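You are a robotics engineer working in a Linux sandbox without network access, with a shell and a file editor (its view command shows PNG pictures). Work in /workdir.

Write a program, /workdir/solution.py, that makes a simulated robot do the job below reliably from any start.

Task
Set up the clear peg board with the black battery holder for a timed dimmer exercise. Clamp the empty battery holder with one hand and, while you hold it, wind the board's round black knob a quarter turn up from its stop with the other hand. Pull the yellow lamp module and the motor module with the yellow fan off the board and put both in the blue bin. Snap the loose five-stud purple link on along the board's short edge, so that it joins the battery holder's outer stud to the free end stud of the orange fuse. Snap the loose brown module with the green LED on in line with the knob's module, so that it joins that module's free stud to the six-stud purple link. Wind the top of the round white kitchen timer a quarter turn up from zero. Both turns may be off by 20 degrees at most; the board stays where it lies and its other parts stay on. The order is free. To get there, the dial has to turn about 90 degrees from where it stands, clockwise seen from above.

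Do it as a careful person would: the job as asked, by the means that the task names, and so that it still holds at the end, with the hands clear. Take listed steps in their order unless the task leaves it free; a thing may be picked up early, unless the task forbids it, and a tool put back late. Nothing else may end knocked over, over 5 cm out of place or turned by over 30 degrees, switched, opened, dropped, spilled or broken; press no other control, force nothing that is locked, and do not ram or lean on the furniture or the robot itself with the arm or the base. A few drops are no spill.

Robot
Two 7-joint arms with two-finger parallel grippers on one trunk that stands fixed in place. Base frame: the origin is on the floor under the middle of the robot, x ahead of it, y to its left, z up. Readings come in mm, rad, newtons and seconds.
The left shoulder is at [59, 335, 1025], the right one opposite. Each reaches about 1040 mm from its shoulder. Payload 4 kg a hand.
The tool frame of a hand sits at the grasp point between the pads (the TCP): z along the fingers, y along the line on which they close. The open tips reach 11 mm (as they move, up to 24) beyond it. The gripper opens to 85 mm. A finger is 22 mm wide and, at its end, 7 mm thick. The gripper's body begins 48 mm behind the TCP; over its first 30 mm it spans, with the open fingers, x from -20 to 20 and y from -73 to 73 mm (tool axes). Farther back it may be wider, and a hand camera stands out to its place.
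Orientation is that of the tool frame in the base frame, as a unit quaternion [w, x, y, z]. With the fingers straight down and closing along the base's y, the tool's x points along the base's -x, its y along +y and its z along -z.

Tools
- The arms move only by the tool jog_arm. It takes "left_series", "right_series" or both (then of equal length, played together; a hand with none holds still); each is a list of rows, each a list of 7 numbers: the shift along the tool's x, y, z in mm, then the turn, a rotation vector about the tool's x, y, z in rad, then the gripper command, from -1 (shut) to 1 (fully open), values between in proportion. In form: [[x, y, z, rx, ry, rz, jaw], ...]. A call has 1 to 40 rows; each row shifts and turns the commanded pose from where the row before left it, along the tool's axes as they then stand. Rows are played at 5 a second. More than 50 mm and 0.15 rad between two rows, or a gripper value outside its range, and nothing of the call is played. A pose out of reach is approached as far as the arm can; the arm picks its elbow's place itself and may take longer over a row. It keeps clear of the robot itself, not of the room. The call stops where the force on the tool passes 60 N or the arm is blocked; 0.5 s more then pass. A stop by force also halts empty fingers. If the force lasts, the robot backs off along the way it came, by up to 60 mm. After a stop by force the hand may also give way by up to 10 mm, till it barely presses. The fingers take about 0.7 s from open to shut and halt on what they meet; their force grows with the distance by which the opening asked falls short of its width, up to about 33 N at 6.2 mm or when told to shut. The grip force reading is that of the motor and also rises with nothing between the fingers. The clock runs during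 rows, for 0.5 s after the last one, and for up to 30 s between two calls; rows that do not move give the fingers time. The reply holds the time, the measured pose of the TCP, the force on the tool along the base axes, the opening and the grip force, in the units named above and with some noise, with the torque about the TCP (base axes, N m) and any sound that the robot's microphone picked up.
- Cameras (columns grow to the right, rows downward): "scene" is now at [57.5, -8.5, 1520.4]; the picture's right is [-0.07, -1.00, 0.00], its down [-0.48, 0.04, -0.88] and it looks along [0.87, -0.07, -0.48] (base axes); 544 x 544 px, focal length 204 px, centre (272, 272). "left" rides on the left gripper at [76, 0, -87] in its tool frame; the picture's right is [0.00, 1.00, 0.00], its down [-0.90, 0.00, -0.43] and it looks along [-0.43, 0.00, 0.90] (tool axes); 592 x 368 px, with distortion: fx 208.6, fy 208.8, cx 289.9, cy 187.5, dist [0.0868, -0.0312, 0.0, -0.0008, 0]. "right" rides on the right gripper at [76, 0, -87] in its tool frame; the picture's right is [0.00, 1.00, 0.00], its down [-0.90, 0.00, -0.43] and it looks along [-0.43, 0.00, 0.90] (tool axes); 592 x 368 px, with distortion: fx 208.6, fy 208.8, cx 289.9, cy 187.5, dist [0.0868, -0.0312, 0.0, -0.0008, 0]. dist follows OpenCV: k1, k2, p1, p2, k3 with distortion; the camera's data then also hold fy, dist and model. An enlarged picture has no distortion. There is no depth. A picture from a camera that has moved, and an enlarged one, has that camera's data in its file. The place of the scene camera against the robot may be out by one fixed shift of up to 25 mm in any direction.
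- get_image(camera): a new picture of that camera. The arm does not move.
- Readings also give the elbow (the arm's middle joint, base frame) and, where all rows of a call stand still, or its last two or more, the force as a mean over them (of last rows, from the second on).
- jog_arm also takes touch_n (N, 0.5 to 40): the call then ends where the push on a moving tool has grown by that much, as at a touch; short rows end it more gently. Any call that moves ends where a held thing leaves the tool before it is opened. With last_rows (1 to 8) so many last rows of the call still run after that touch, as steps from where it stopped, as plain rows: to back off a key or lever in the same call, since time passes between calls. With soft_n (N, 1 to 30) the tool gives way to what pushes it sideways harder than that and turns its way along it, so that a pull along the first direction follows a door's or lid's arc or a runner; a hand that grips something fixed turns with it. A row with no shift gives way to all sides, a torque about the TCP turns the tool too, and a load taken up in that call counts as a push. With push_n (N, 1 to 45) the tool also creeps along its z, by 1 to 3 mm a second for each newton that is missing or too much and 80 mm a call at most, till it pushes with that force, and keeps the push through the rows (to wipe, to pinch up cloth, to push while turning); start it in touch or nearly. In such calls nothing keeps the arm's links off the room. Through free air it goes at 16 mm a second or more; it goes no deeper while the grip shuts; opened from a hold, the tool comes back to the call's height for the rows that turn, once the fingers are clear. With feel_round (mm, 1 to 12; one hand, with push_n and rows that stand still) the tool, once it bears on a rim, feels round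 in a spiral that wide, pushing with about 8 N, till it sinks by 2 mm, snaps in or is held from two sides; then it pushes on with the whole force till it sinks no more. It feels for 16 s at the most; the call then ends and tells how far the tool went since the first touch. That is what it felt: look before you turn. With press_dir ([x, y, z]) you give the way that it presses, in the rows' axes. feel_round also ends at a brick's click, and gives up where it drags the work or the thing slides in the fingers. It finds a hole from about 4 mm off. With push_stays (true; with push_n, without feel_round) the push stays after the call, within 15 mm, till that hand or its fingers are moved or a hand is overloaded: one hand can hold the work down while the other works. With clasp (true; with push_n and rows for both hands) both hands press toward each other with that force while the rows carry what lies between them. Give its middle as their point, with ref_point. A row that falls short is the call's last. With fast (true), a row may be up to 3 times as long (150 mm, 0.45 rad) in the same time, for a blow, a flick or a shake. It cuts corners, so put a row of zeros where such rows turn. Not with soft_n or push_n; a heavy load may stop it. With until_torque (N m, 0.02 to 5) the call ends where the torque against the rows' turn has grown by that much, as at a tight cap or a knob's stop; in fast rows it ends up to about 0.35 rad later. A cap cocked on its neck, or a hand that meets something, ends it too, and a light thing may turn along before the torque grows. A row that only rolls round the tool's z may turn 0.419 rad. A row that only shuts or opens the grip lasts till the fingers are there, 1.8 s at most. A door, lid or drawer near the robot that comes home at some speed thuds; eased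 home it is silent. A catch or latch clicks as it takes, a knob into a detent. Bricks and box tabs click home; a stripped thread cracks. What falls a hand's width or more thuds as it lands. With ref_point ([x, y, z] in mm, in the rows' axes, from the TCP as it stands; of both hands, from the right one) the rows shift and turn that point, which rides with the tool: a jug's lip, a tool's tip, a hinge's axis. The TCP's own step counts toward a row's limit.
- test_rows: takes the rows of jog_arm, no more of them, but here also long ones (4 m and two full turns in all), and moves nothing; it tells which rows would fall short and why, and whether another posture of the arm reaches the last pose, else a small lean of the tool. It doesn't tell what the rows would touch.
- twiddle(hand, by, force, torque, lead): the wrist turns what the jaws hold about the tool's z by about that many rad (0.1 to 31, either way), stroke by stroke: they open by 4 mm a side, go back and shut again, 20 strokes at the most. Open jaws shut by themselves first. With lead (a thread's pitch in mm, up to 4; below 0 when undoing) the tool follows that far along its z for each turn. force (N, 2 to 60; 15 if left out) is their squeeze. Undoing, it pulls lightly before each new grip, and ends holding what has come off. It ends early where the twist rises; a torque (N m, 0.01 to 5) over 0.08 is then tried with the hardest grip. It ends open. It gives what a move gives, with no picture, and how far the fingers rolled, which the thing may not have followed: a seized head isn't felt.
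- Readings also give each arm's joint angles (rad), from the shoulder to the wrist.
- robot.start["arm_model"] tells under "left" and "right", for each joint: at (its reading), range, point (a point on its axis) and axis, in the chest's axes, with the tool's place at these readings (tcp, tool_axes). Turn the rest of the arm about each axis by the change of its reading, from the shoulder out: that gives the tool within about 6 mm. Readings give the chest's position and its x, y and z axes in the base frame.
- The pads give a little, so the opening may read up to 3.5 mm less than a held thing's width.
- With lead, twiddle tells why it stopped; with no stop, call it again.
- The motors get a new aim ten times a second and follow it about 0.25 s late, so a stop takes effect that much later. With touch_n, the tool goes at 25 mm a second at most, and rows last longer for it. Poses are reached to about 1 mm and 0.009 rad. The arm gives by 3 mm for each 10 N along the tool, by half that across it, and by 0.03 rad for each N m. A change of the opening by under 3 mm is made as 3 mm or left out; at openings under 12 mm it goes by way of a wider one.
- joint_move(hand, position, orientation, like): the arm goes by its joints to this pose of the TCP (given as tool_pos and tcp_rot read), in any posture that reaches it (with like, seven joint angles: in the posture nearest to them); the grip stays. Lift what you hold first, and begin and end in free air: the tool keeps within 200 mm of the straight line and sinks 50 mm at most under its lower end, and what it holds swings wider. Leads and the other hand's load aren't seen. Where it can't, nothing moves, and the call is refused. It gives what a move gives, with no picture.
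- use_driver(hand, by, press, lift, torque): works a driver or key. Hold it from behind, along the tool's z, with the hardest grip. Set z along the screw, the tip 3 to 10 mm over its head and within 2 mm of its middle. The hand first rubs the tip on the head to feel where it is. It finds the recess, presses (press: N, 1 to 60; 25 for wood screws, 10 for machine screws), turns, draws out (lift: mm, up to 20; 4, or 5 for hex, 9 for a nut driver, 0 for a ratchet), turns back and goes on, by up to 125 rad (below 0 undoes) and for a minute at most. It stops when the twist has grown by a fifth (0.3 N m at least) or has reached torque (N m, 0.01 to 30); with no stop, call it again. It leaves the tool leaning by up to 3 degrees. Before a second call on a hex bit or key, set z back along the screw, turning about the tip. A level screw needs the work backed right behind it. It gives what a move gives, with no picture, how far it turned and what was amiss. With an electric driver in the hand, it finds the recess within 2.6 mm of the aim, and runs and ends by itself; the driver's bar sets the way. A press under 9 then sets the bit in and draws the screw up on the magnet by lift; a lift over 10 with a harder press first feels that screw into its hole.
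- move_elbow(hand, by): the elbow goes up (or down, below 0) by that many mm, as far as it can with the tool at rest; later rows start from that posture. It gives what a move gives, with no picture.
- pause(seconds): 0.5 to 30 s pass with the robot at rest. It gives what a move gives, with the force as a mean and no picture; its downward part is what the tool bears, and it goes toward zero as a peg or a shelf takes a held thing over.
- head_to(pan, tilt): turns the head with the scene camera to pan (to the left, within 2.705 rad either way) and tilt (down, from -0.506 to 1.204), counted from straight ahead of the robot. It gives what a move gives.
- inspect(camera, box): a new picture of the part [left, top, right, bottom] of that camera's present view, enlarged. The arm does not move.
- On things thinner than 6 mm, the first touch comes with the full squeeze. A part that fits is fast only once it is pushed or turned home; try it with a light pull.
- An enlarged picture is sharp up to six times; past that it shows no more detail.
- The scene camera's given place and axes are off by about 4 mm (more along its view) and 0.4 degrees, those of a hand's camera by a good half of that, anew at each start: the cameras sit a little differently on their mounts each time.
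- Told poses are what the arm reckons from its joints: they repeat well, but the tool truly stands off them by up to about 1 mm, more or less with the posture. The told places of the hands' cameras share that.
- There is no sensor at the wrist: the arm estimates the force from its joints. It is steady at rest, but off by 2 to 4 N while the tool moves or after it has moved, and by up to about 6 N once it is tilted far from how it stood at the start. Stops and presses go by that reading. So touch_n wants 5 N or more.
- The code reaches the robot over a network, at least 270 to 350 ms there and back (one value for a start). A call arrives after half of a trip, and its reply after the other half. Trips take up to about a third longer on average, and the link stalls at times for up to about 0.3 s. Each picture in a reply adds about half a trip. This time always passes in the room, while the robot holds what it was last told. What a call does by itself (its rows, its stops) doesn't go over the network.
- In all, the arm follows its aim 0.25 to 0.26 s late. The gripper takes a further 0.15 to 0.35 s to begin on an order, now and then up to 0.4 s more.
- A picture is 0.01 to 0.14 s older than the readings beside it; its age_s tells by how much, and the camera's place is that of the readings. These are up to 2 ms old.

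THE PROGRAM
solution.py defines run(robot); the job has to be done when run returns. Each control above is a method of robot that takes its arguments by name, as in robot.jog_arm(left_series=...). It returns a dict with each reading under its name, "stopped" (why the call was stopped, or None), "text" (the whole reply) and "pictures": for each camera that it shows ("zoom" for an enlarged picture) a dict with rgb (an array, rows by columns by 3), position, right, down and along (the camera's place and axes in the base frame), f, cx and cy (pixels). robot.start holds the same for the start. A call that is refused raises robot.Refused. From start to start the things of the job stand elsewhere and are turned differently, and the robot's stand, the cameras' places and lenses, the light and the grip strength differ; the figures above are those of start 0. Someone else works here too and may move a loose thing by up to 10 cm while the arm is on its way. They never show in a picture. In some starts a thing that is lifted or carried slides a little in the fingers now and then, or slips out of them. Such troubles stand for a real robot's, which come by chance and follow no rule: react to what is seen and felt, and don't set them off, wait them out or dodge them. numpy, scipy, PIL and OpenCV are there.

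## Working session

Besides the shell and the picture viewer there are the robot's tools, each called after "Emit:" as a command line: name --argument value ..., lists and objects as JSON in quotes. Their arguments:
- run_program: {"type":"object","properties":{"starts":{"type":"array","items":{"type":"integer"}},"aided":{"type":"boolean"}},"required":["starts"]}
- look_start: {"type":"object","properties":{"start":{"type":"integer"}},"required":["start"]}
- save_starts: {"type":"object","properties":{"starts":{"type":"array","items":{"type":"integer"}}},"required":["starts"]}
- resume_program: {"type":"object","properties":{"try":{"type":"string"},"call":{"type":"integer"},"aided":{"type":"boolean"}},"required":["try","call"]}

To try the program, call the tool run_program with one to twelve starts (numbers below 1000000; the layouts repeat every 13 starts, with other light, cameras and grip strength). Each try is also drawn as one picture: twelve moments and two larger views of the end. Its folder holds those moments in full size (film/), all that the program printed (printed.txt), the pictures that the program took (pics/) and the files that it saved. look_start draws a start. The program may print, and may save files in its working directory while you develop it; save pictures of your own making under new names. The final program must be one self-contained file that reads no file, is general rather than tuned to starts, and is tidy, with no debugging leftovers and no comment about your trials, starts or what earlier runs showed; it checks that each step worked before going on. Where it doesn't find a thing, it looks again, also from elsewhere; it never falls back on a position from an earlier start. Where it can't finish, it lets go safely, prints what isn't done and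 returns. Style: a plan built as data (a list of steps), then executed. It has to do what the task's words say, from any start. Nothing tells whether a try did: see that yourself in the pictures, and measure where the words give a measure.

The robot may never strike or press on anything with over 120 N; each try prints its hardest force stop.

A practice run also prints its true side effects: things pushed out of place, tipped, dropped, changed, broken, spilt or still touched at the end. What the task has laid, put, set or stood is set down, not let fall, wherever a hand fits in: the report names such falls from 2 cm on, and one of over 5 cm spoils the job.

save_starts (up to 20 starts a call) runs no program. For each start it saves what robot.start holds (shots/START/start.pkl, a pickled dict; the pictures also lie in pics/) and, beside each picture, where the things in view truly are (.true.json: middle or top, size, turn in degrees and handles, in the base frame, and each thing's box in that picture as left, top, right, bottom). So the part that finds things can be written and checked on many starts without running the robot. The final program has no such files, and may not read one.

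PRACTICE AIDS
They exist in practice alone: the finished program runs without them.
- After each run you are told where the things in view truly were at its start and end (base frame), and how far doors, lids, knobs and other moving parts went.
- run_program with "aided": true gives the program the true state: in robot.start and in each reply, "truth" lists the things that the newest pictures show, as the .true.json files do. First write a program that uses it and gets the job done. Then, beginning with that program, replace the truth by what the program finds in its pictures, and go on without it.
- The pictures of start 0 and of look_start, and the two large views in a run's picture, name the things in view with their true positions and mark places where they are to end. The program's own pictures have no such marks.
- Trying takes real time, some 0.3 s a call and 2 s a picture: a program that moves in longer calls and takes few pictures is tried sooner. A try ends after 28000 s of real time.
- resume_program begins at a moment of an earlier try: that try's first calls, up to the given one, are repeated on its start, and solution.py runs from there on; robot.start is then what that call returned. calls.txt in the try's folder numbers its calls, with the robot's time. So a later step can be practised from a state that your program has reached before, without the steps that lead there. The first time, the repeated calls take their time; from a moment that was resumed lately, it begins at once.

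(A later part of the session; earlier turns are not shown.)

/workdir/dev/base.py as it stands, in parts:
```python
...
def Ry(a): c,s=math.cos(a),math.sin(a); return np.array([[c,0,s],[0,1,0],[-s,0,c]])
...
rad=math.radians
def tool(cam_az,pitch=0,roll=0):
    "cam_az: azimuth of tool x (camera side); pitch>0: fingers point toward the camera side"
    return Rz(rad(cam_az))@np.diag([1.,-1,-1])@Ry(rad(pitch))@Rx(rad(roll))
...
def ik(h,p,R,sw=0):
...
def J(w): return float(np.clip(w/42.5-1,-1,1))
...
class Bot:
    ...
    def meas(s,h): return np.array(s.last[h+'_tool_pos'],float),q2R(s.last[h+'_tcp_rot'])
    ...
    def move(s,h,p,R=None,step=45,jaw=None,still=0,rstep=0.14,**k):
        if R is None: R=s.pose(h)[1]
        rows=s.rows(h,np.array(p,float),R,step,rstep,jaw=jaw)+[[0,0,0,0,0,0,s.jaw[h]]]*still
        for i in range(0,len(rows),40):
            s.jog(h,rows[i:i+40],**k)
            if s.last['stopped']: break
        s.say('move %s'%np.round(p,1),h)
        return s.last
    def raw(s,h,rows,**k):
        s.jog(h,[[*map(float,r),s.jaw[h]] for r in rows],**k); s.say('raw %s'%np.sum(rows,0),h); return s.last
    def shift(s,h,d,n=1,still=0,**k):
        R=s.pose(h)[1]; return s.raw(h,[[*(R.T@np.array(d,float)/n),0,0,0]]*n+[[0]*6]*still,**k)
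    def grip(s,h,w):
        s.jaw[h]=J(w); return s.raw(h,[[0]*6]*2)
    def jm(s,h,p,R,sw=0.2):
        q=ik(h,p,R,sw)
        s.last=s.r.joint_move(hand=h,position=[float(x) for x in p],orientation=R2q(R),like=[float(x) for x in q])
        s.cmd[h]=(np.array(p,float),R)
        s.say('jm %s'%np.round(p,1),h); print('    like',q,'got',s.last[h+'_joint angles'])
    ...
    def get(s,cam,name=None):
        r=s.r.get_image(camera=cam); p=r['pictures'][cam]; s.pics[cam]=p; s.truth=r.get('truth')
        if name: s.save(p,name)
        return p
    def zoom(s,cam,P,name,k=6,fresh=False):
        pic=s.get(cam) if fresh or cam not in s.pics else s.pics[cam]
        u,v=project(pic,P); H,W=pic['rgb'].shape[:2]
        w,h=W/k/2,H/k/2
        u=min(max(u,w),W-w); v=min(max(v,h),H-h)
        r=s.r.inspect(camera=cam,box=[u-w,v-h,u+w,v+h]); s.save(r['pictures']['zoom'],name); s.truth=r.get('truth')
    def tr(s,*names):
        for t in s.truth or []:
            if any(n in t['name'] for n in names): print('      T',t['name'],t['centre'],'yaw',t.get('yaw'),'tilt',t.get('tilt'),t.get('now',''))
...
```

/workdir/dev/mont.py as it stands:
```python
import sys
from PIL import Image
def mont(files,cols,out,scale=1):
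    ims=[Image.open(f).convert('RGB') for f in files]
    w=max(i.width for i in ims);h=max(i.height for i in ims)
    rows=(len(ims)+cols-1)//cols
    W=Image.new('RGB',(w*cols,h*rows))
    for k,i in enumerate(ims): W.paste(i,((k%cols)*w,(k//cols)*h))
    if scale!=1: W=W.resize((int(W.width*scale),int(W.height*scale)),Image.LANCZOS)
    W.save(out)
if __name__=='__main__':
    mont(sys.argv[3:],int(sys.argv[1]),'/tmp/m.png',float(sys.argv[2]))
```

Emit:
run_program --starts '[6]' --aided true

```text
start 6: the program ran to its end; ended at 105 s after 45 calls; force stops 0; side effects: timer/top is still touched; picture: runs/014_start6/film.png
truly, at the start (base frame, mm): battery holder middle [706.0, 118.0, 915.0], turned -90.0 degrees; dimmer knob middle [601.0, -22.0, 924.0], turned to 0.0 degrees (shut 0.0, open 270.0); lamp module middle [657.0, 34.0, 928.0], turned -90.0 degrees; spares bin middle [894.0, -32.0, 962.0], turned -169.0 degrees; fan motor middle [657.0, -78.0, 929.0], turned -90.0 degrees; practice board middle [657.0, 20.0, 904.0], turned -90.0 degrees; dial middle [851.0, -308.0, 948.0], turned to 0.0 degrees (shut 0.0, open 355.0); fuse module middle [573.0, 118.0, 910.0], turned -90.0 degrees; medium link middle [573.0, 62.0, 917.0], turned -90.0 degrees; green led module middle [557.0, -200.0, 906.0], turned 0.0 degrees; medium link middle [573.0, -50.0, 917.0], turned -90.0 degrees; lamp switch module middle [601.0, 34.0, 910.0], turned -90.0 degrees; push key module middle [601.0, -78.0, 911.0], turned -90.0 degrees; fan middle [657.0, -78.0, 950.0], turned to -0.0 degrees (shut 0.0, open 360.0); dimmer module middle [601.0, -22.0, 911.0], turned -90.0 degrees; battery middle [613.0, -328.0, 911.0], turned 0.0 degrees
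truly, at the end (base frame, mm): battery holder middle [706.0, 118.0, 915.0], turned -90.0 degrees; dimmer knob middle [601.0, -22.0, 924.0], turned to 0.0 degrees (shut 0.0, open 270.0); lamp module middle [657.0, 34.0, 928.0], turned -90.0 degrees; spares bin middle [894.0, -32.0, 962.0], turned -169.0 degrees; fan motor middle [657.0, -78.0, 929.0], turned -90.0 degrees; practice board middle [657.0, 20.0, 904.0], turned -90.0 degrees; dial middle [895.0, -305.0, 948.0], turned to 111.4 degrees (shut 0.0, open 355.0); kitchen timer middle [895.0, -305.0, 917.0], turned 54.0 degrees; faulty bin middle [888.0, -510.0, 962.0], turned -90.0 degrees; battery middle [622.0, -366.0, 911.0], turned 2.0 degrees; battery middle [613.0, -328.0, 911.0], turned 0.0 degrees; battery middle [623.0, -404.0, 911.0], turned 2.0 degrees; battery tray middle [615.0, -385.0, 910.0], turned 0.0 degrees; battery middle [607.0, -442.0, 911.0], turned -4.0 degrees; fan middle [657.0, -78.0, 950.0], turned to -0.0 degrees (shut 0.0, open 360.0); green led module middle [557.0, -200.0, 906.0], turned 0.0 degrees
truly, parts that move: dimmer knob turns from 0 (shut) to 270 (open) degrees: 0 at the start, 0 to 0 on the way, 0 at the end; dial turns from 0 (shut) to 355 (open) degrees: 0 at the start, 0 to 115.8 on the way, 111.4 at the end; fan turns from 0 (shut) to 360 (open) degrees: -0 at the start, -0 to -0 on the way, -0 at the end; right side bench drawer slides from 0 (shut) to 415 (open) mm: 0 at the start, 0 to 0 on the way, 0 at the end
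.    0.   -0.22  0.    0.47] r p=[871.5, -303.4, 988.0] F=[-1.1, 1.9, 3.3] T=[-0.14, 0.0, -0.29] w=28.8 g=0.5 STOP ['stops so far: 2', 'stopped in row 12 (right hand): the arm was blocked; the commanded pose is now the measured one']
      T dial [873.0, -306.0, 948.0] yaw None tilt None 86.1
71.4 raw [  7.95   0.   -34.09   0.     0.     0.  ] r p=[863.2, -301.9, 1019.7] F=[1.5, -0.4, 0.7] T=[0.22, 0.21, -0.1] w=31.7 g=0.1  ['stops so far: 2']
73.7 move [ 851.2 -307.9 1010.5] r p=[851.2, -308.2, 1010.2] F=[0.6, 0.4, -1.6] T=[0.19, 0.07, -0.2] w=37.4 g=0.1  ['stops so far: 2']
78.0 move [ 851.2 -307.9  975.5] r p=[851.0, -307.9, 983.1] F=[0.3, -0.6, -0.8] T=[0.3, 0.09, 0.12] w=37.4 g=0.3 STOP ['stops so far: 2']
81.0 raw [0 0 0 0 0 0] r p=[856.7, -308.9, 982.4] F=[-6.0, -2.5, 19.4] T=[-0.29, -0.13, -0.03] w=36.0 g=6.7  ['stops so far: 2']
      T dial [876.0, -305.0, 948.0] yaw None tilt None 80.4
84.8 raw [ 0.    0.    0.   -0.22  0.    0.47] r p=[859.0, -302.0, 982.9] F=[0.6, 2.3, 19.7] T=[0.02, -0.24, 0.04] w=36.0 g=6.4  ['stops so far: 2']
      T dial [879.0, -306.0, 948.0] yaw None tilt None 104.1
87.3 raw [  7.95   0.   -34.09   0.     0.     0.  ] r p=[853.6, -305.8, 981.8] F=[-1.7, 0.5, -1.1] T=[-0.02, -0.54, 0.07] w=37.4 g=0.1 STOP ['stops so far: 2', 'stopped in row 4 (right hand): the held thing left the tool; the commanded pose is now the measured one']
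89.5 move [ 851.2 -307.9 1010.5] r p=[851.6, -308.6, 1011.0] F=[-1.6, -0.5, -1.5] T=[0.23, -0.29, -0.11] w=37.4 g=0.0  ['stops so far: 2']
94.1 move [ 851.2 -307.9  975.5] r p=[851.9, -307.6, 981.9] F=[1.0, 1.9, 0.6] T=[-0.17, 0.23, -0.07] w=37.4 g=0.0 STOP ['stops so far: 2']
97.2 raw [0 0 0 0 0 0] r p=[862.2, -307.7, 974.8] F=[-5.0, -2.1, 28.7] T=[-0.54, 0.23, -0.14] w=51.1 g=27.9  ['stops so far: 2']
      T dial [887.0, -302.0, 948.0] yaw None tilt None 94.7
102.0 raw [ 0.    0.    0.   -0.22  0.    0.47] r p=[866.4, -299.3, 979.8] F=[0.5, 0.4, 1.5] T=[-0.03, -0.03, -0.14] w=37.1 g=0.0 STOP ['stops so far: 3', 'stopped in row 12 (right hand): the arm was blocked; the commanded pose is now the measured one']
      T dial [893.0, -305.0, 948.0] yaw None tilt None 112.8
103.3 raw [  7.95   0.   -34.09   0.     0.     0.  ] r p=[865.8, -299.0, 977.6] F=[-0.7, 0.3, 0.8] T=[0.07, -0.28, -0.14] w=38.2 g=0.5 STOP ['stops so far: 3', 'stopped in row 1 (right hand): the held thing left the tool; the commanded pose is now the measured one']
      T dial [895.0, -305.0, 948.0] yaw None tilt None 111.5
```

```bash
cd /workdir; d=runs/014_start6; cat $d/printed.txt | cut -c1-250
```

```text
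7.5 jm [ 851.2 -307.9 1040.5] r p=[851.8, -307.8, 1040.6] F=[1.2, -0.5, 0.2] T=[-0.09, 0.27, 0.04] w=85.3 g=0.1  
    like [-0.05  1.05 -0.21  0.26  0.07  1.43  0.28] got [-0.038, 1.061, -0.147, 0.223, 0.012, 1.445, 0.291]
9.7 move [ 851.2 -307.9 1010.5] r p=[851.3, -308.1, 1010.5] F=[1.1, 1.2, -1.0] T=[-0.15, -0.05, -0.13] w=32.4 g=0.0  
13.7 move [ 851.2 -307.9  975.5] r p=[851.4, -307.6, 987.6] F=[0.1, -0.5, 1.3] T=[0.1, 0.05, 0.02] w=32.4 g=0.0 STOP 
16.2 raw [0 0 0 0 0 0] r p=[853.4, -307.4, 987.5] F=[-4.3, -1.9, 13.9] T=[0.16, 0.2, 0.03] w=32.8 g=1.5  
      T dial [853.0, -308.0, 948.0] yaw None tilt None 0.7
20.0 raw [ 0.    0.    0.   -0.22  0.    0.47] r p=[855.0, -307.3, 987.1] F=[-4.2, -0.4, 16.6] T=[-0.05, 0.1, -0.07] w=32.8 g=2.3  
      T dial [854.0, -307.0, 948.0] yaw None tilt None 29.5
22.8 raw [  7.95   0.   -34.09   0.     0.     0.  ] r p=[847.4, -305.6, 1005.5] F=[-0.1, 0.2, -1.1] T=[0.03, -0.06, -0.19] w=32.4 g=0.0  
25.1 move [ 851.2 -307.9 1010.5] r p=[852.0, -307.4, 1010.1] F=[0.3, 0.5, 0.5] T=[0.06, 0.11, -0.14] w=32.4 g=0.0  
28.9 move [ 851.2 -307.9  975.5] r p=[851.6, -307.5, 987.8] F=[-1.0, -0.4, 2.4] T=[0.11, -0.18, 0.0] w=32.4 g=0.2 STOP 
31.9 raw [0 0 0 0 0 0] r p=[855.7, -306.5, 987.3] F=[-5.1, -0.8, 18.8] T=[-0.05, 0.08, -0.06] w=30.2 g=8.0  
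      T dial [856.0, -306.0, 948.0] yaw None tilt None 20.1
35.8 raw [ 0.    0.    0.   -0.22  0.    0.47] r p=[856.6, -306.4, 987.3] F=[-6.5, -0.3, 19.3] T=[-0.02, -0.16, 0.0] w=29.5 g=5.3  
      T dial [857.0, -306.0, 948.0] yaw None tilt None 48.8
38.1 raw [  7.95   0.   -34.09   0.     0.     0.  ] r p=[856.5, -305.7, 987.7] F=[0.7, 0.5, -1.1] T=[0.0, -0.31, -0.1] w=32.0 g=0.0 STOP ['stopped in row 3 (right hand): the held thing left the tool; the commanded pose is now the measured one']
40.4 move [ 851.2 -307.9 1010.5] r p=[851.4, -308.7, 1010.0] F=[0.0, 0.9, -1.1] T=[-0.24, -0.08, -0.09] w=32.0 g=0.0  
44.3 move [ 851.2 -307.9  975.5] r p=[851.2, -308.4, 987.4] F=[-1.2, -0.5, -0.1] T=[-0.01, -0.1, 0.16] w=32.0 g=0.0 STOP 
47.5 raw [0 0 0 0 0 0] r p=[858.7, -306.1, 984.1] F=[-3.5, -0.5, 20.8] T=[-0.12, 0.11, 0.02] w=43.9 g=8.4  
      T dial [863.0, -306.0, 948.0] yaw None tilt None 53.4
51.4 raw [ 0.    0.    0.   -0.22  0.    0.47] r p=[860.0, -305.0, 986.9] F=[-1.7, 1.5, 25.2] T=[-0.09, 0.05, -0.16] w=29.9 g=3.4  
      T dial [864.0, -306.0, 948.0] yaw None tilt None 83.4
54.1 raw [  7.95   0.   -34.09   0.     0.     0.  ] r p=[850.8, -305.0, 991.6] F=[0.8, -1.0, 0.0] T=[0.14, 0.06, -0.09] w=28.4 g=0.0 STOP ['stopped in row 7 (right hand): the held thing left the tool; the commanded pose is now the measured one']
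56.3 move [ 851.2 -307.9 1010.5] r p=[851.1, -308.0, 1009.9] F=[1.0, 0.7, 0.3] T=[0.04, 0.16, -0.15] w=32.4 g=0.0  
60.5 move [ 851.2 -307.9  975.5] r p=[851.9, -307.8, 987.4] F=[-0.2, 1.0, 0.2] T=[-0.12, -0.06, -0.22] w=32.4 g=0.4 STOP 
64.2 raw [0 0 0 0 0 0] r p=[860.6, -305.1, 986.2] F=[1.3, -0.1, 0.5] T=[-0.03, 0.19, -0.08] w=42.5 g=0.4 STOP ['stops so far: 1', 'stopped in row 8 (right hand): the arm was blocked; the commanded pose is now the measured one']
      T dial [867.0, -307.0, 948.0] yaw None tilt None 76.4
68.6 raw [ 0.    0.    0.   -0.22  0.    0.47] r p=[871.5, -303.4, 988.0] F=[-1.1, 1.9, 3.3] T=[-0.14, 0.0, -0.29] w=28.8 g=0.5 STOP ['stops so far: 2', 'stopped in row 12 (right hand): the arm was blocked; the commanded pose is now the measured one'
      T dial [873.0, -306.0, 948.0] yaw None tilt None 86.1
71.4 raw [  7.95   0.   -34.09   0.     0.     0.  ] r p=[863.2, -301.9, 1019.7] F=[1.5, -0.4, 0.7] T=[0.22, 0.21, -0.1] w=31.7 g=0.1  ['stops so far: 2']
73.7 move [ 851.2 -307.9 1010.5] r p=[851.2, -308.2, 1010.2] F=[0.6, 0.4, -1.6] T=[0.19, 0.07, -0.2] w=37.4 g=0.1  ['stops so far: 2']
78.0 move [ 851.2 -307.9  975.5] r p=[851.0, -307.9, 983.1] F=[0.3, -0.6, -0.8] T=[0.3, 0.09, 0.12] w=37.4 g=0.3 STOP ['stops so far: 2']
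81.0 raw [0 0 0 0 0 0] r p=[856.7, -308.9, 982.4] F=[-6.0, -2.5, 19.4] T=[-0.29, -0.13, -0.03] w=36.0 g=6.7  ['stops so far: 2']
      T dial [876.0, -305.0, 948.0] yaw None tilt None 80.4
84.8 raw [ 0.    0.    0.   -0.22  0.    0.47] r p=[859.0, -302.0, 982.9] F=[0.6, 2.3, 19.7] T=[0.02, -0.24, 0.04] w=36.0 g=6.4  ['stops so far: 2']
      T dial [879.0, -306.0, 948.0] yaw None tilt None 104.1
87.3 raw [  7.95   0.   -34.09   0.     0.     0.  ] r p=[853.6, -305.8, 981.8] F=[-1.7, 0.5, -1.1] T=[-0.02, -0.54, 0.07] w=37.4 g=0.1 STOP ['stops so far: 2', 'stopped in row 4 (right hand): the held thing left the tool; the commanded pose is now t
89.5 move [ 851.2 -307.9 1010.5] r p=[851.6, -308.6, 1011.0] F=[-1.6, -0.5, -1.5] T=[0.23, -0.29, -0.11] w=37.4 g=0.0  ['stops so far: 2']
94.1 move [ 851.2 -307.9  975.5] r p=[851.9, -307.6, 981.9] F=[1.0, 1.9, 0.6] T=[-0.17, 0.23, -0.07] w=37.4 g=0.0 STOP ['stops so far: 2']
97.2 raw [0 0 0 0 0 0] r p=[862.2, -307.7, 974.8] F=[-5.0, -2.1, 28.7] T=[-0.54, 0.23, -0.14] w=51.1 g=27.9  ['stops so far: 2']
      T dial [887.0, -302.0, 948.0] yaw None tilt None 94.7
102.0 raw [ 0.    0.    0.   -0.22  0.    0.47] r p=[866.4, -299.3, 979.8] F=[0.5, 0.4, 1.5] T=[-0.03, -0.03, -0.14] w=37.1 g=0.0 STOP ['stops so far: 3', 'stopped in row 12 (right hand): the arm was blocked; the commanded pose is now the measured on
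      T dial [893.0, -305.0, 948.0] yaw None tilt None 112.8
103.3 raw [  7.95   0.   -34.09   0.     0.     0.  ] r p=[865.8, -299.0, 977.6] F=[-0.7, 0.3, 0.8] T=[0.07, -0.28, -0.14] w=38.2 g=0.5 STOP ['stops so far: 3', 'stopped in row 1 (right hand): the held thing left the tool; the commanded pose is now t
      T dial [895.0, -305.0, 948.0] yaw None tilt None 111.5
```

```bash
cd /workdir; cat dev/base.py > solution.py; cat >> solution.py <<'EOF'
def run(robot):
    b=Bot(robot); h='right'
    c=np.array([851,-308,0.])
    az=2; al=27
    def pose(a,z):
        R=tool(a,al)
        return c+[0,0,z]-R@np.array([-5,0,19.]),R
    first=True
    for F,back in [(0,0),(5,0),(10,0),(10,10),(15,10),(15,20)]:
        p,R=pose(az+15,985)
        if first: b.jm(h,p+[0,0,30],R); first=False
        b.move(h,p,R,jaw=J(80),still=3)
        b.get(h); b.tr('dial','timer')
        c=np.array([t['centre'] for t in b.truth if t['name']=='dial'][0])*[1,1,0]
        b.move(h,pose(az+15,943)[0],R,step=5,touch_n=5)
        b.grip(h,0)
        if first is False and F==0: b.zoom('scene',c+[0,0,940],'ts0',6,True)
        dn=R.T@np.array([0,0,-1.]); pd=Ry(rad(-back))@dn
        k=dict(push_n=F,press_dir=[float(x) for x in pd]) if F else {}
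        b.raw(h,[[0]*6]*6,**k); b.get(h); b.tr('dial','timer')
        b.raw(h,[[0,0,0,*(dn*rad(30)/10)]]*10+[[0]*6]*2,ref_point=[-5,0,19.],**k); b.get(h); b.tr('dial','timer')
        b.cmd[h]=b.meas(h)
        b.grip(h,80)
        b.shift(h,[0,0,50],n=4); b.cmd[h]=b.meas(h)
    b.zoom(h,c+[0,0,940],'t2',1.5,True); b.tr('dial','timer')
EOF
```

```text
(no output)
```

Emit:
run_program --starts '[6]' --aided true

```text
start 6: the program ran to its end; ended at 119 s after 65 calls; force stops 0; side effects: none; picture: runs/015_start6/film.png
truly, at the start (base frame, mm): battery holder middle [706.0, 118.0, 915.0], turned -90.0 degrees; dimmer knob middle [601.0, -22.0, 924.0], turned to 0.0 degrees (shut 0.0, open 270.0); lamp module middle [657.0, 34.0, 928.0], turned -90.0 degrees; spares bin middle [894.0, -32.0, 962.0], turned -169.0 degrees; fan motor middle [657.0, -78.0, 929.0], turned -90.0 degrees; practice board middle [657.0, 20.0, 904.0], turned -90.0 degrees; dial middle [851.0, -308.0, 948.0], turned to 0.0 degrees (shut 0.0, open 355.0); fuse module middle [573.0, 118.0, 910.0], turned -90.0 degrees; medium link middle [573.0, 62.0, 917.0], turned -90.0 degrees; green led module middle [557.0, -200.0, 906.0], turned 0.0 degrees; medium link middle [573.0, -50.0, 917.0], turned -90.0 degrees; lamp switch module middle [601.0, 34.0, 910.0], turned -90.0 degrees; push key module middle [601.0, -78.0, 911.0], turned -90.0 degrees; fan middle [657.0, -78.0, 950.0], turned to -0.0 degrees (shut 0.0, open 360.0); dimmer module middle [601.0, -22.0, 911.0], turned -90.0 degrees; battery middle [613.0, -328.0, 911.0], turned 0.0 degrees
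truly, at the end (base frame, mm): battery holder middle [706.0, 118.0, 915.0], turned -90.0 degrees; dimmer knob middle [601.0, -22.0, 924.0], turned to 0.0 degrees (shut 0.0, open 270.0); lamp module middle [657.0, 34.0, 928.0], turned -90.0 degrees; spares bin middle [894.0, -32.0, 962.0], turned -169.0 degrees; fan motor middle [657.0, -78.0, 929.0], turned -90.0 degrees; practice board middle [657.0, 20.0, 904.0], turned -90.0 degrees; dial middle [851.0, -311.0, 948.0], turned to 145.3 degrees (shut 0.0, open 355.0); kitchen timer middle [851.0, -311.0, 917.0], turned 48.0 degrees; faulty bin middle [888.0, -510.0, 962.0], turned -90.0 degrees; battery middle [622.0, -366.0, 911.0], turned 2.0 degrees; battery middle [613.0, -328.0, 911.0], turned 0.0 degrees; battery middle [623.0, -404.0, 911.0], turned 2.0 degrees; battery tray middle [615.0, -385.0, 910.0], turned 0.0 degrees; battery middle [607.0, -442.0, 911.0], turned -4.0 degrees; fan middle [657.0, -78.0, 950.0], turned to -0.0 degrees (shut 0.0, open 360.0); green led module middle [557.0, -200.0, 906.0], turned 0.0 degrees
truly, parts that move: dimmer knob turns from 0 (shut) to 270 (open) degrees: 0 at the start, 0 to 0 on the way, 0 at the end; dial turns from 0 (shut) to 355 (open) degrees: 0 at the start, 0 to 146 on the way, 145.3 at the end; fan turns from 0 (shut) to 360 (open) degrees: -0 at the start, -0 to -0 on the way, -0 at the end; right side bench drawer slides from 0 (shut) to 415 (open) mm: 0 at the start, 0 to 0 on the way, 0 at the end
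[ 850.  -309.2 1004.2] r p=[850.5, -309.2, 1004.0] F=[0.6, 1.0, -1.2] T=[-0.06, -0.14, -0.27] w=80.3 g=0.0  
      T dial [854.0, -309.0, 948.0] yaw None tilt None 91.8
      T kitchen timer [854.0, -309.0, 917.0] yaw 52.0 tilt 0 
86.2 move [ 850.  -310.2  962.2] r p=[850.8, -310.0, 962.9] F=[1.1, 0.4, -1.6] T=[-0.05, -0.13, 0.07] w=80.3 g=0.1  
88.7 raw [0 0 0 0 0 0] r p=[850.7, -309.9, 963.4] F=[1.4, -0.6, 0.9] T=[0.08, -0.1, 0.12] w=61.9 g=34.1  
90.8 raw [0 0 0 0 0 0] r p=[850.3, -310.0, 963.3] F=[2.8, 0.0, 13.4] T=[0.21, 0.17, 0.09] w=61.9 g=34.8  
      T dial [854.0, -309.0, 948.0] yaw None tilt None 91.3
      T kitchen timer [854.0, -309.0, 917.0] yaw 52.0 tilt 0 
94.6 raw [ 0.    0.    0.   -0.24  0.    0.47] r p=[850.2, -308.2, 963.4] F=[1.5, 0.3, 16.1] T=[0.27, -0.06, -0.11] w=61.9 g=35.1  
      T dial [854.0, -309.0, 948.0] yaw None tilt None 121.1
      T kitchen timer [854.0, -309.0, 917.0] yaw 51.0 tilt 0 
97.7 raw [0 0 0 0 0 0] r p=[849.7, -308.4, 963.4] F=[1.8, 0.2, -0.3] T=[0.3, 0.18, -0.11] w=80.6 g=0.0  
99.5 raw [ 23.62   0.09 -44.07   0.     0.     0.  ] r p=[848.3, -308.9, 996.7] F=[0.7, -0.3, 0.0] T=[0.21, 0.12, -0.15] w=80.6 g=0.1  
101.8 move [ 850.  -310.2 1004.2] r p=[850.5, -310.5, 1004.7] F=[-0.1, 1.4, -0.6] T=[-0.06, -0.09, -0.3] w=80.6 g=0.1  
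      T dial [853.0, -309.0, 948.0] yaw None tilt None 119.8
      T kitchen timer [853.0, -309.0, 917.0] yaw 51.0 tilt 0 
105.1 move [ 849.  -310.2  962.2] r p=[849.9, -310.3, 961.5] F=[2.4, 0.5, 0.4] T=[0.03, 0.3, 0.05] w=80.6 g=0.1  
107.5 raw [0 0 0 0 0 0] r p=[849.5, -310.2, 962.2] F=[1.2, 0.5, 0.2] T=[0.05, 0.11, -0.03] w=61.6 g=34.6  
109.5 raw [0 0 0 0 0 0] r p=[848.1, -310.7, 962.4] F=[5.4, 1.8, 12.9] T=[0.18, 0.01, -0.18] w=61.6 g=34.5  
      T dial [852.0, -310.0, 948.0] yaw None tilt None 118.4
      T kitchen timer [852.0, -310.0, 917.0] yaw 50.0 tilt 0 
113.4 raw [ 0.    0.    0.   -0.24  0.    0.47] r p=[847.2, -309.8, 962.1] F=[3.6, 0.4, 15.3] T=[-0.01, -0.13, -0.17] w=61.6 g=34.3  
      T dial [851.0, -311.0, 948.0] yaw None tilt None 146.0
      T kitchen timer [851.0, -311.0, 917.0] yaw 48.0 tilt 0 
116.0 raw [0 0 0 0 0 0] r p=[847.8, -310.1, 962.0] F=[0.4, 0.5, -0.6] T=[-0.07, -0.16, -0.21] w=79.9 g=0.0  
117.7 raw [ 23.82   0.09 -43.96   0.     0.     0.  ] r p=[844.7, -310.6, 993.8] F=[1.3, 1.2, -0.5] T=[-0.22, 0.07, -0.16] w=79.9 g=0.0  
      T dial [851.0, -311.0, 948.0] yaw None tilt None 145.4
      T kitchen timer [851.0, -311.0, 917.0] yaw 48.0 tilt 0
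```

```bash
cd /workdir; d=runs/015_start6; cat $d/printed.txt | cut -c1-200
```

```text
7.5 jm [ 847.  -309.2 1034.2] r p=[847.1, -309.6, 1034.5] F=[0.7, -0.4, 0.2] T=[-0.07, 0.21, -0.03] w=85.3 g=0.1  
    like [-0.08  0.95 -0.23  0.5   0.06  1.25  0.28] got [-0.077, 0.951, -0.185, 0.503, 0.016, 1.241, 0.302]
9.2 move [ 847.  -309.2 1004.2] r p=[846.7, -309.5, 1004.5] F=[0.5, 0.8, -0.6] T=[-0.03, -0.08, -0.13] w=80.3 g=0.0  
      T dial [851.0, -308.0, 948.0] yaw None tilt None 0.0
12.4 move [ 847.  -309.2  962.2] r p=[847.4, -309.0, 961.7] F=[0.8, 0.6, 0.1] T=[0.01, 0.02, -0.07] w=80.3 g=0.0  
14.8 raw [0 0 0 0 0 0] r p=[847.3, -308.9, 961.9] F=[0.7, 0.5, 0.2] T=[0.01, 0.05, -0.05] w=61.6 g=34.7  
18.1 raw [0 0 0 0 0 0] r p=[847.3, -308.9, 961.9] F=[0.7, 0.5, 0.2] T=[-0.01, 0.03, -0.04] w=61.6 g=34.3  
      T dial [851.0, -308.0, 948.0] yaw None tilt None 0.0
      T kitchen timer [851.0, -308.0, 917.0] yaw 77.0 tilt 0 
22.0 raw [ 0.    0.    0.   -0.24  0.    0.47] r p=[847.5, -306.8, 961.9] F=[0.1, 2.5, 0.2] T=[-0.41, 0.01, -0.28] w=61.6 g=34.6  
      T dial [851.0, -308.0, 948.0] yaw None tilt None 11.6
      T kitchen timer [851.0, -308.0, 917.0] yaw 58.0 tilt 0 
24.4 raw [0 0 0 0 0 0] r p=[847.5, -306.9, 961.9] F=[-0.2, 2.4, -0.2] T=[-0.35, 0.01, -0.29] w=80.6 g=0.1  
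26.1 raw [ 22.79  -0.05 -44.5    0.     0.     0.  ] r p=[846.9, -306.7, 1011.4] F=[-0.4, 0.8, -0.9] T=[-0.18, -0.05, -0.13] w=80.6 g=0.0  
28.3 move [ 847.  -309.2 1004.2] r p=[847.4, -309.9, 1004.9] F=[0.9, 0.2, -0.6] T=[0.15, -0.11, -0.06] w=80.6 g=0.0  
      T dial [851.0, -308.0, 948.0] yaw None tilt None 10.9
      T kitchen timer [851.0, -308.0, 917.0] yaw 58.0 tilt 0 
31.6 move [ 847.  -309.2  962.2] r p=[847.7, -309.3, 962.4] F=[-0.2, 1.5, 0.9] T=[-0.19, 0.0, -0.07] w=80.6 g=0.1  
34.0 raw [0 0 0 0 0 0] r p=[847.7, -309.1, 962.8] F=[-0.3, 1.2, 0.3] T=[-0.16, -0.03, -0.03] w=61.6 g=34.2  
36.1 raw [0 0 0 0 0 0] r p=[847.7, -309.1, 962.8] F=[-1.2, 1.2, 4.3] T=[-0.16, 0.04, -0.03] w=61.6 g=34.5  
      T dial [851.0, -308.0, 948.0] yaw None tilt None 10.5
      T kitchen timer [851.0, -308.0, 917.0] yaw 58.0 tilt 0 
39.9 raw [ 0.    0.    0.   -0.24  0.    0.47] r p=[848.7, -306.9, 962.7] F=[1.4, 0.8, 7.3] T=[-0.2, 0.19, -0.03] w=61.6 g=34.5  
      T dial [852.0, -308.0, 948.0] yaw None tilt None 38.0
      T kitchen timer [852.0, -308.0, 917.0] yaw 56.0 tilt 0 
42.5 raw [0 0 0 0 0 0] r p=[848.7, -306.9, 962.5] F=[1.7, 0.2, 2.1] T=[-0.1, 0.31, -0.08] w=80.6 g=0.0  
44.2 raw [ 22.89   0.06 -44.45   0.     0.     0.  ] r p=[847.6, -306.5, 1006.1] F=[0.3, 0.0, -1.0] T=[-0.05, -0.15, 0.08] w=80.6 g=0.0  
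46.5 move [ 847.  -309.2 1004.2] r p=[847.2, -310.2, 1004.8] F=[-1.1, 0.6, -0.9] T=[-0.03, -0.33, -0.06] w=80.6 g=0.0  
      T dial [852.0, -308.0, 948.0] yaw None tilt None 37.4
      T kitchen timer [852.0, -308.0, 917.0] yaw 55.0 tilt 0 
49.7 move [ 848.  -309.2  962.2] r p=[847.8, -309.8, 963.0] F=[0.1, 0.2, 0.3] T=[0.2, -0.1, 0.09] w=80.6 g=0.0  
52.1 raw [0 0 0 0 0 0] r p=[847.8, -309.7, 963.4] F=[0.8, -0.3, 0.9] T=[0.23, 0.07, 0.08] w=61.9 g=34.1  
54.1 raw [0 0 0 0 0 0] r p=[847.8, -309.7, 963.3] F=[-2.0, -0.6, 9.6] T=[0.34, 0.2, 0.11] w=61.9 g=34.4  
      T dial [853.0, -308.0, 948.0] yaw None tilt None 37.0
      T kitchen timer [853.0, -308.0, 917.0] yaw 55.0 tilt 0 
57.9 raw [ 0.    0.    0.   -0.24  0.    0.47] r p=[849.1, -307.0, 963.3] F=[-2.6, -0.6, 9.0] T=[0.15, -0.31, -0.01] w=61.9 g=34.9  
      T dial [854.0, -308.0, 948.0] yaw None tilt None 65.0
      T kitchen timer [854.0, -308.0, 917.0] yaw 53.0 tilt 0 
60.6 raw [0 0 0 0 0 0] r p=[849.1, -307.1, 963.3] F=[0.1, -0.4, -1.7] T=[0.18, -0.25, 0.0] w=79.9 g=0.0  
62.3 raw [ 23.15  -0.12 -44.32   0.     0.     0.  ] r p=[848.5, -307.6, 1001.4] F=[0.4, 0.4, -0.2] T=[-0.08, 0.03, -0.02] w=79.9 g=0.0  
64.5 move [ 848.  -309.2 1004.2] r p=[847.8, -309.3, 1004.7] F=[3.0, 0.7, -1.2] T=[0.02, 0.21, 0.05] w=79.9 g=0.0  
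      T dial [854.0, -308.0, 948.0] yaw None tilt None 64.3
      T kitchen timer [854.0, -308.0, 917.0] yaw 53.0 tilt 0 
67.8 move [ 850.  -309.2  962.2] r p=[850.1, -309.3, 962.1] F=[-0.5, 0.2, -0.1] T=[0.02, -0.03, 0.03] w=79.9 g=0.1  
70.1 raw [0 0 0 0 0 0] r p=[850.6, -309.4, 962.2] F=[0.0, 0.1, 1.2] T=[0.04, 0.09, 0.05] w=61.2 g=34.2  
72.2 raw [0 0 0 0 0 0] r p=[850.4, -309.5, 962.2] F=[1.1, -0.6, 9.0] T=[0.21, 0.23, 0.11] w=61.2 g=34.5  
      T dial [854.0, -308.0, 948.0] yaw None tilt None 63.6
      T kitchen timer [854.0, -308.0, 917.0] yaw 53.0 tilt 1 
76.1 raw [ 0.    0.    0.   -0.24  0.    0.47] r p=[850.2, -307.8, 961.7] F=[2.2, 0.1, 9.8] T=[-0.07, 0.15, 0.01] w=61.2 g=34.7  
      T dial [854.0, -309.0, 948.0] yaw None tilt None 92.7
      T kitchen timer [854.0, -309.0, 917.0] yaw 52.0 tilt 0 
79.0 raw [0 0 0 0 0 0] r p=[849.9, -307.7, 961.7] F=[-0.1, 1.4, -1.5] T=[-0.13, -0.16, -0.03] w=80.3 g=0.0  
80.7 raw [ 22.95  -0.39 -44.42   0.     0.     0.  ] r p=[848.4, -307.6, 1000.0] F=[-0.7, -0.6, -1.6] T=[0.24, -0.39, 0.17] w=80.3 g=0.1  
83.0 move [ 850.  -309.2 1004.2] r p=[850.5, -309.2, 1004.0] F=[0.6, 1.0, -1.2] T=[-0.06, -0.14, -0.27] w=80.3 g=0.0  
      T dial [854.0, -309.0, 948.0] yaw None tilt None 91.8
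      T kitchen timer [854.0, -309.0, 917.0] yaw 52.0 tilt 0 
86.2 move [ 850.  -310.2  962.2] r p=[850.8, -310.0, 962.9] F=[1.1, 0.4, -1.6] T=[-0.05, -0.13, 0.07] w=80.3 g=0.1  
88.7 raw [0 0 0 0 0 0] r p=[850.7, -309.9, 963.4] F=[1.4, -0.6, 0.9] T=[0.08, -0.1, 0.12] w=61.9 g=34.1  
90.8 raw [0 0 0 0 0 0] r p=[850.3, -310.0, 963.3] F=[2.8, 0.0, 13.4] T=[0.21, 0.17, 0.09] w=61.9 g=34.8  
      T dial [854.0, -309.0, 948.0] yaw None tilt None 91.3
      T kitchen timer [854.0, -309.0, 917.0] yaw 52.0 tilt 0 
94.6 raw [ 0.    0.    0.   -0.24  0.    0.47] r p=[850.2, -308.2, 963.4] F=[1.5, 0.3, 16.1] T=[0.27, -0.06, -0.11] w=61.9 g=35.1  
      T dial [854.0, -309.0, 948.0] yaw None tilt None 121.1
      T kitchen timer [854.0, -309.0, 917.0] yaw 51.0 tilt 0 
97.7 raw [0 0 0 0 0 0] r p=[849.7, -308.4, 963.4] F=[1.8, 0.2, -0.3] T=[0.3, 0.18, -0.11] w=80.6 g=0.0  
99.5 raw [ 23.62   0.09 -44.07   0.     0.     0.  ] r p=[848.3, -308.9, 996.7] F=[0.7, -0.3, 0.0] T=[0.21, 0.12, -0.15] w=80.6 g=0.1  
101.8 move [ 850.  -310.2 1004.2] r p=[850.5, -310.5, 1004.7] F=[-0.1, 1.4, -0.6] T=[-0.06, -0.09, -0.3] w=80.6 g=0.1  
      T dial [853.0, -309.0, 948.0] yaw None tilt None 119.8
      T kitchen timer [853.0, -309.0, 917.0] yaw 51.0 tilt 0 
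105.1 move [ 849.  -310.2  962.2] r p=[849.9, -310.3, 961.5] F=[2.4, 0.5, 0.4] T=[0.03, 0.3, 0.05] w=80.6 g=0.1  
107.5 raw [0 0 0 0 0 0] r p=[849.5, -310.2, 962.2] F=[1.2, 0.5, 0.2] T=[0.05, 0.11, -0.03] w=61.6 g=34.6  
109.5 raw [0 0 0 0 0 0] r p=[848.1, -310.7, 962.4] F=[5.4, 1.8, 12.9] T=[0.18, 0.01, -0.18] w=61.6 g=34.5  
      T dial [852.0, -310.0, 948.0] yaw None tilt None 118.4
      T kitchen timer [852.0, -310.0, 917.0] yaw 50.0 tilt 0 
113.4 raw [ 0.    0.    0.   -0.24  0.    0.47] r p=[847.2, -309.8, 962.1] F=[3.6, 0.4, 15.3] T=[-0.01, -0.13, -0.17] w=61.6 g=34.3  
      T dial [851.0, -311.0, 948.0] yaw None tilt None 146.0
      T kitchen timer [851.0, -311.0, 917.0] yaw 48.0 tilt 0 
116.0 raw [0 0 0 0 0 0] r p=[847.8, -310.1, 962.0] F=[0.4, 0.5, -0.6] T=[-0.07, -0.16, -0.21] w=79.9 g=0.0  
117.7 raw [ 23.82   0.09 -43.96   0.     0.     0.  ] r p=[844.7, -310.6, 993.8] F=[1.3, 1.2, -0.5] T=[-0.22, 0.07, -0.16] w=79.9 g=0.0  
      T dial [851.0, -311.0, 948.0] yaw None tilt None 145.4
      T kitchen timer [851.0, -311.0, 917.0] yaw 48.0 tilt 0 
```

```bash
cd /workdir; cat dev/base.py > solution.py; cat >> solution.py <<'EOF'
def run(robot):
    b=Bot(robot)
    # left camera looks along -y at the right hand
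    P=np.array([480,-150,1080.])
    b.jm('right',P,tool(0))
    RL=tool(-90,90+25.5-8)
    b.jm('left',[480,230,1200],RL)
    for az,w in [(0,22),(45,22),(90,22),(90,40),(90,85),(-45,22),(-90,22)]:
        b.move('right',P,tool(az),jaw=J(w),still=4)
        b.zoom('left',P+[0,0,110],'g%d_%d'%(az,w),1.7,True)
        pickle.dump(b.meas('right'),open('g%d_%d.pose'%(az,w),'wb'))
    b.move('right',[400,-400,1100],tool(-60))
    c=np.array([766,292,940.])
    k=0
    for p,R in [([560,250,1150],tool(0,45)),([760,290,1130],tool(0,25)),([760,290,1130],tool(-84,25)),([740,330,1100],tool(-84,45)),([680,80,1080],tool(60,55)),([780,80,1050],tool(96,60))]:
        b.jm('left',p,R)
        b.zoom('left',c,'bin%d'%k,1.3,True); k+=1
    b.zoom('scene',c,'bins',6,True); b.tr('bin')
    b.move('left',[766,292,1100],tool(96),jaw=-1)
    b.move('left',[766,292,950],step=20,touch_n=5)
    b.move('left',[766,292,915],step=1,touch_n=5)
    b.move('left',[766,292,1100])
    b.move('left',[600,480,1100])
    b.move('left',[600,480,950],step=20,touch_n=5)
    b.move('left',[600,480,915],step=1,touch_n=5)
    b.move('left',[600,480,1100])
EOF
```

```text
(no output)
```

Emit:
run_program --starts '[11]' --aided true

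```text
start 11: the program crashed; ended at 10 s after 2 calls; force stops 0; side effects: none; picture: runs/016_start11/film.png
truly, at the start (base frame, mm): battery holder middle [590.0, 168.0, 915.0], turned -90.0 degrees; dimmer knob middle [485.0, 28.0, 924.0], turned to 0.0 degrees (shut 0.0, open 270.0); lamp module middle [541.0, 84.0, 928.0], turned -90.0 degrees; spares bin middle [766.0, 292.0, 962.0], turned 6.0 degrees; fan motor middle [541.0, -28.0, 929.0], turned -90.0 degrees; practice board middle [541.0, 70.0, 904.0], turned -90.0 degrees; dial middle [764.0, -139.0, 948.0], turned to 0.0 degrees (shut 0.0, open 355.0); medium link middle [457.0, 112.0, 917.0], turned -90.0 degrees; fuse module middle [457.0, 168.0, 910.0], turned -90.0 degrees; lamp switch module middle [485.0, 84.0, 910.0], turned -90.0 degrees; green led module middle [441.0, -150.0, 906.0], turned 0.0 degrees; fan middle [541.0, -28.0, 950.0], turned to -0.0 degrees (shut 0.0, open 360.0); medium link middle [457.0, 0.0, 917.0], turned -90.0 degrees; fan key middle [485.0, -28.0, 920.0], slid to -0.0 (shut 0.0, open 3.0); dimmer module middle [485.0, 28.0, 911.0], turned -90.0 degrees; push key module middle [485.0, -28.0, 911.0], turned -90.0 degrees
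truly, at the end (base frame, mm): battery holder middle [590.0, 168.0, 915.0], turned -90.0 degrees; dimmer knob middle [485.0, 28.0, 924.0], turned to 0.0 degrees (shut 0.0, open 270.0); lamp module middle [541.0, 84.0, 928.0], turned -90.0 degrees; spares bin middle [766.0, 292.0, 962.0], turned 6.0 degrees; fan motor middle [541.0, -28.0, 929.0], turned -90.0 degrees; practice board middle [541.0, 70.0, 904.0], turned -90.0 degrees; dial middle [764.0, -139.0, 948.0], turned to 0.0 degrees (shut 0.0, open 355.0); green led module middle [441.0, -150.0, 906.0], turned 0.0 degrees; fan middle [541.0, -28.0, 950.0], turned to -0.0 degrees (shut 0.0, open 360.0); fan key middle [485.0, -28.0, 920.0], slid to -0.0 (shut 0.0, open 3.0); push key module middle [485.0, -28.0, 911.0], turned -90.0 degrees; battery middle [497.0, -278.0, 911.0], turned 0.0 degrees; medium link middle [457.0, 0.0, 917.0], turned -90.0 degrees; battery middle [506.0, -316.0, 911.0], turned 2.0 degrees; dimmer module middle [485.0, 28.0, 911.0], turned -90.0 degrees; battery tray middle [499.0, -335.0, 910.0], turned 0.0 degrees
truly, parts that move: dimmer knob turns from 0 (shut) to 270 (open) degrees: 0 at the start, 0 to 0 on the way, 0 at the end; dial turns from 0 (shut) to 355 (open) degrees: 0 at the start, 0 to 0 on the way, 0 at the end; fan turns from 0 (shut) to 360 (open) degrees: -0 at the start, -0 to -0 on the way, -0 at the end; fan key slides from 0 (shut) to 3 (open) mm: -0 at the start, -0 to -0 on the way, -0 at the end
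9.6 jm [ 480. -150. 1080.] r p=[480.1, -150.3, 1080.1] F=[0.1, 0.1, -1.0] T=[-0.04, -0.1, -0.32] w=85.1 g=0.1  
    like [ 0.12  0.37 -0.44  1.32  0.16  1.48 -0.54] got [0.117, 0.389, -0.443, 1.302, 0.166, 1.491, -0.543]
Traceback (most recent call last):
  File "solution.py", line 112, in run
    b.jm('left',[480,230,1200],RL)
    ~~~~^^^^^^^^^^^^^^^^^^^^^^^^^^
  File "solution.py", line 83, in jm
    s.last=s.r.joint_move(hand=h,position=[float(x) for x in p],orientation=R2q(R),like=[float(x) for x in q])
           ~~~~~~~~~~~~~~^^^^^^^^^^^^^^^^^^^^^^^^^^^^^^^^^^^^^^^^^^^^^^^^^^^^^^^^^^^^^^^^^^^^^^^^^^^^^^^^^^^^^
Refused: it found no way there; nothing moved
```

```bash
cd /workdir; d=runs/016_start11; cat $d/printed.txt | cut -c1-200; python3 dev/mont.py 3 0.9 $d/g*.png $d/bin?.png
```

```text
9.6 jm [ 480. -150. 1080.] r p=[480.1, -150.3, 1080.1] F=[0.1, 0.1, -1.0] T=[-0.04, -0.1, -0.32] w=85.1 g=0.1  
    like [ 0.12  0.37 -0.44  1.32  0.16  1.48 -0.54] got [0.117, 0.389, -0.443, 1.302, 0.166, 1.491, -0.543]
Traceback (most recent call last):
  File "solution.py", line 112, in run
    b.jm('left',[480,230,1200],RL)
    ~~~~^^^^^^^^^^^^^^^^^^^^^^^^^^
  File "solution.py", line 83, in jm
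    s.last=s.r.joint_move(hand=h,position=[float(x) for x in p],orientation=R2q(R),like=[float(x) for x in q])
           ~~~~~~~~~~~~~~^^^^^^^^^^^^^^^^^^^^^^^^^^^^^^^^^^^^^^^^^^^^^^^^^^^^^^^^^^^^^^^^^^^^^^^^^^^^^^^^^^^^^
Refused: it found no way there; nothing movedTraceback (most recent call last):
  File "/workdir/dev/mont.py", line 12, in <module>
    mont(sys.argv[3:],int(sys.argv[1]),'/tmp/m.png',float(sys.argv[2]))
    ~~~~^^^^^^^^^^^^^^^^^^^^^^^^^^^^^^^^^^^^^^^^^^^^^^^^^^^^^^^^^^^^^^^
  File "/workdir/dev/mont.py", line 4, in mont
    ims=[Image.open(f).convert('RGB') for f in files]
         ~~~~~~~~~~^^^
    fp = builtins.open(filename, "rb")
FileNotFoundError: [Errno 2] No such file or directory: 'runs/016_start11/g*.png'
```

View /tmp/m.png

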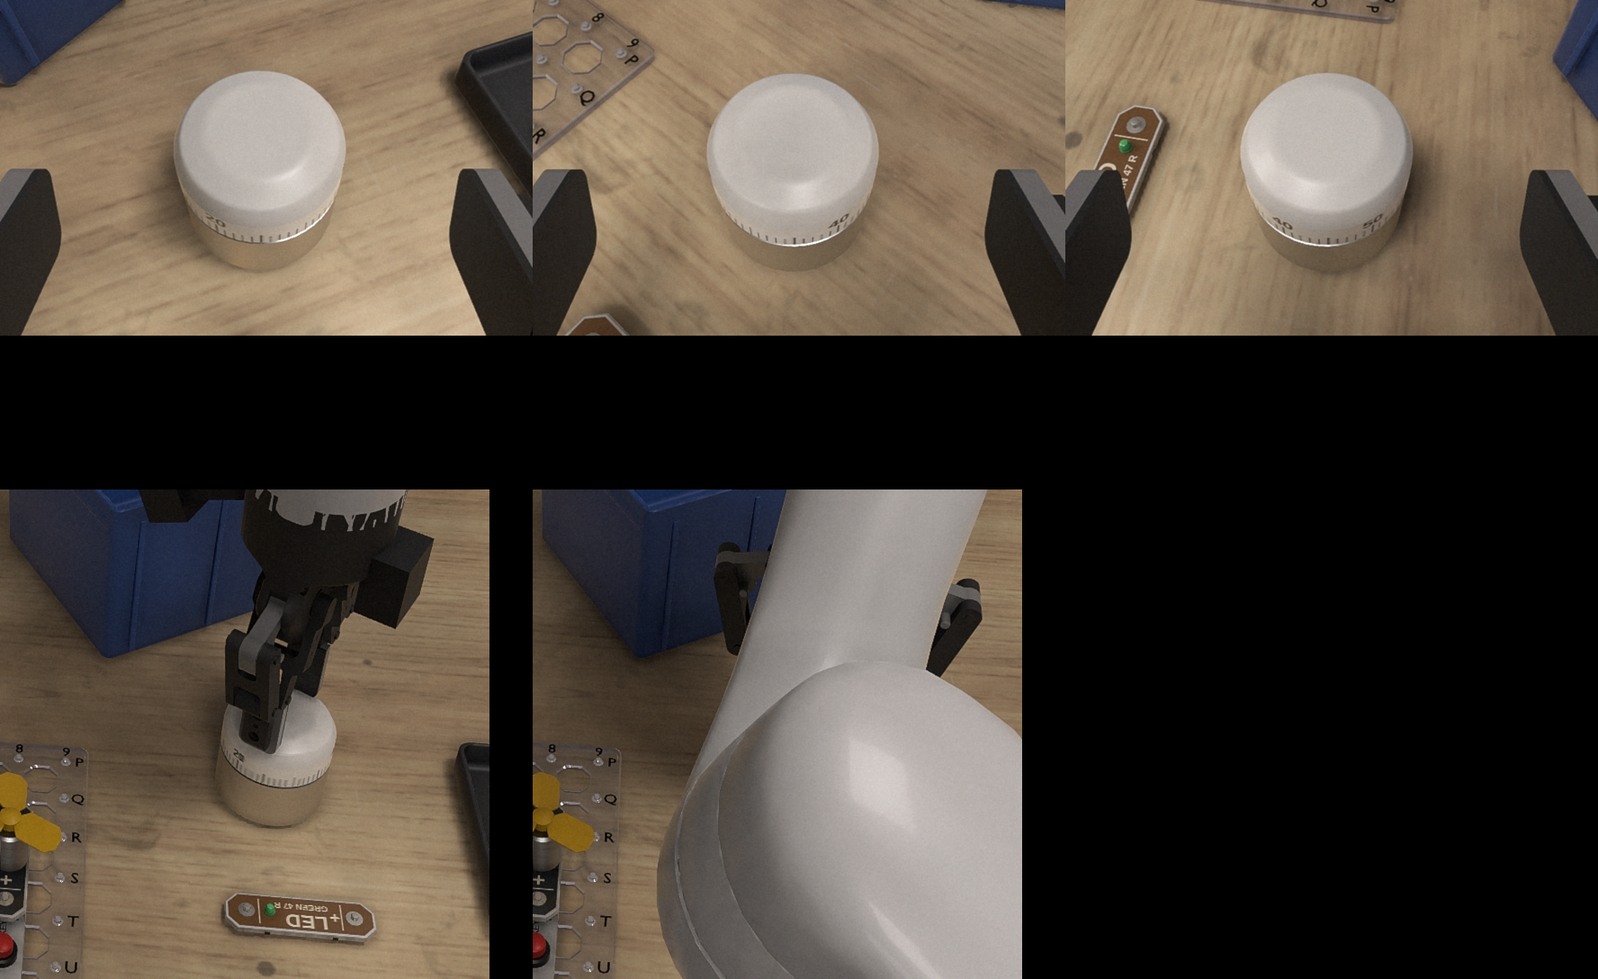

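```bash
cd /workdir; python3 - <<'EOF'
import sys; sys.path.insert(0,'dev')
from base import *
for p,R in [([480,230,1200],tool(-90,107)),([520,150,1150],tool(-70,100)),([480,200,1100],tool(90,-55)),([480,200,1100],tool(100,-55))]:
    for sw in (0,0.2,0.6): print(ik('left',p,R,sw))
EOF
sed -i 's/RL=tool(-90,90+25.5-8)/RL=tool(90,-60)/; s/\[480,230,1200\]/[480,170,1190]/' solution.py
```

```text
[-0.44  0.68 -0.    1.78 -1.43  2.07  2.43]
[-0.64  0.7  -0.31  1.78 -1.34  1.9   2.39]
[-0.95  0.84 -0.84  1.78 -1.16  1.57  2.28]
[-0.29  0.58 -0.    2.1  -1.7   1.7   2.67]
[-0.54  0.6  -0.35  2.1  -1.65  1.51  2.69]
[-0.91  0.78 -0.91  2.1  -1.54  1.12  2.7 ]
[-0.29  0.38  0.    1.65 -0.91  1.53 -1.04]
[-0.6   0.41 -0.45  1.65 -0.78  1.4  -1.15]
[-0.98  0.58 -1.1   1.65 -0.48  1.2  -1.43]
[-0.31  0.29 -0.    1.79 -0.97  1.39 -1.08]
[-0.73  0.32 -0.55  1.79 -0.85  1.25 -1.19]
[-1.13  0.53 -1.22  1.79 -0.53  1.03 -1.49]
```

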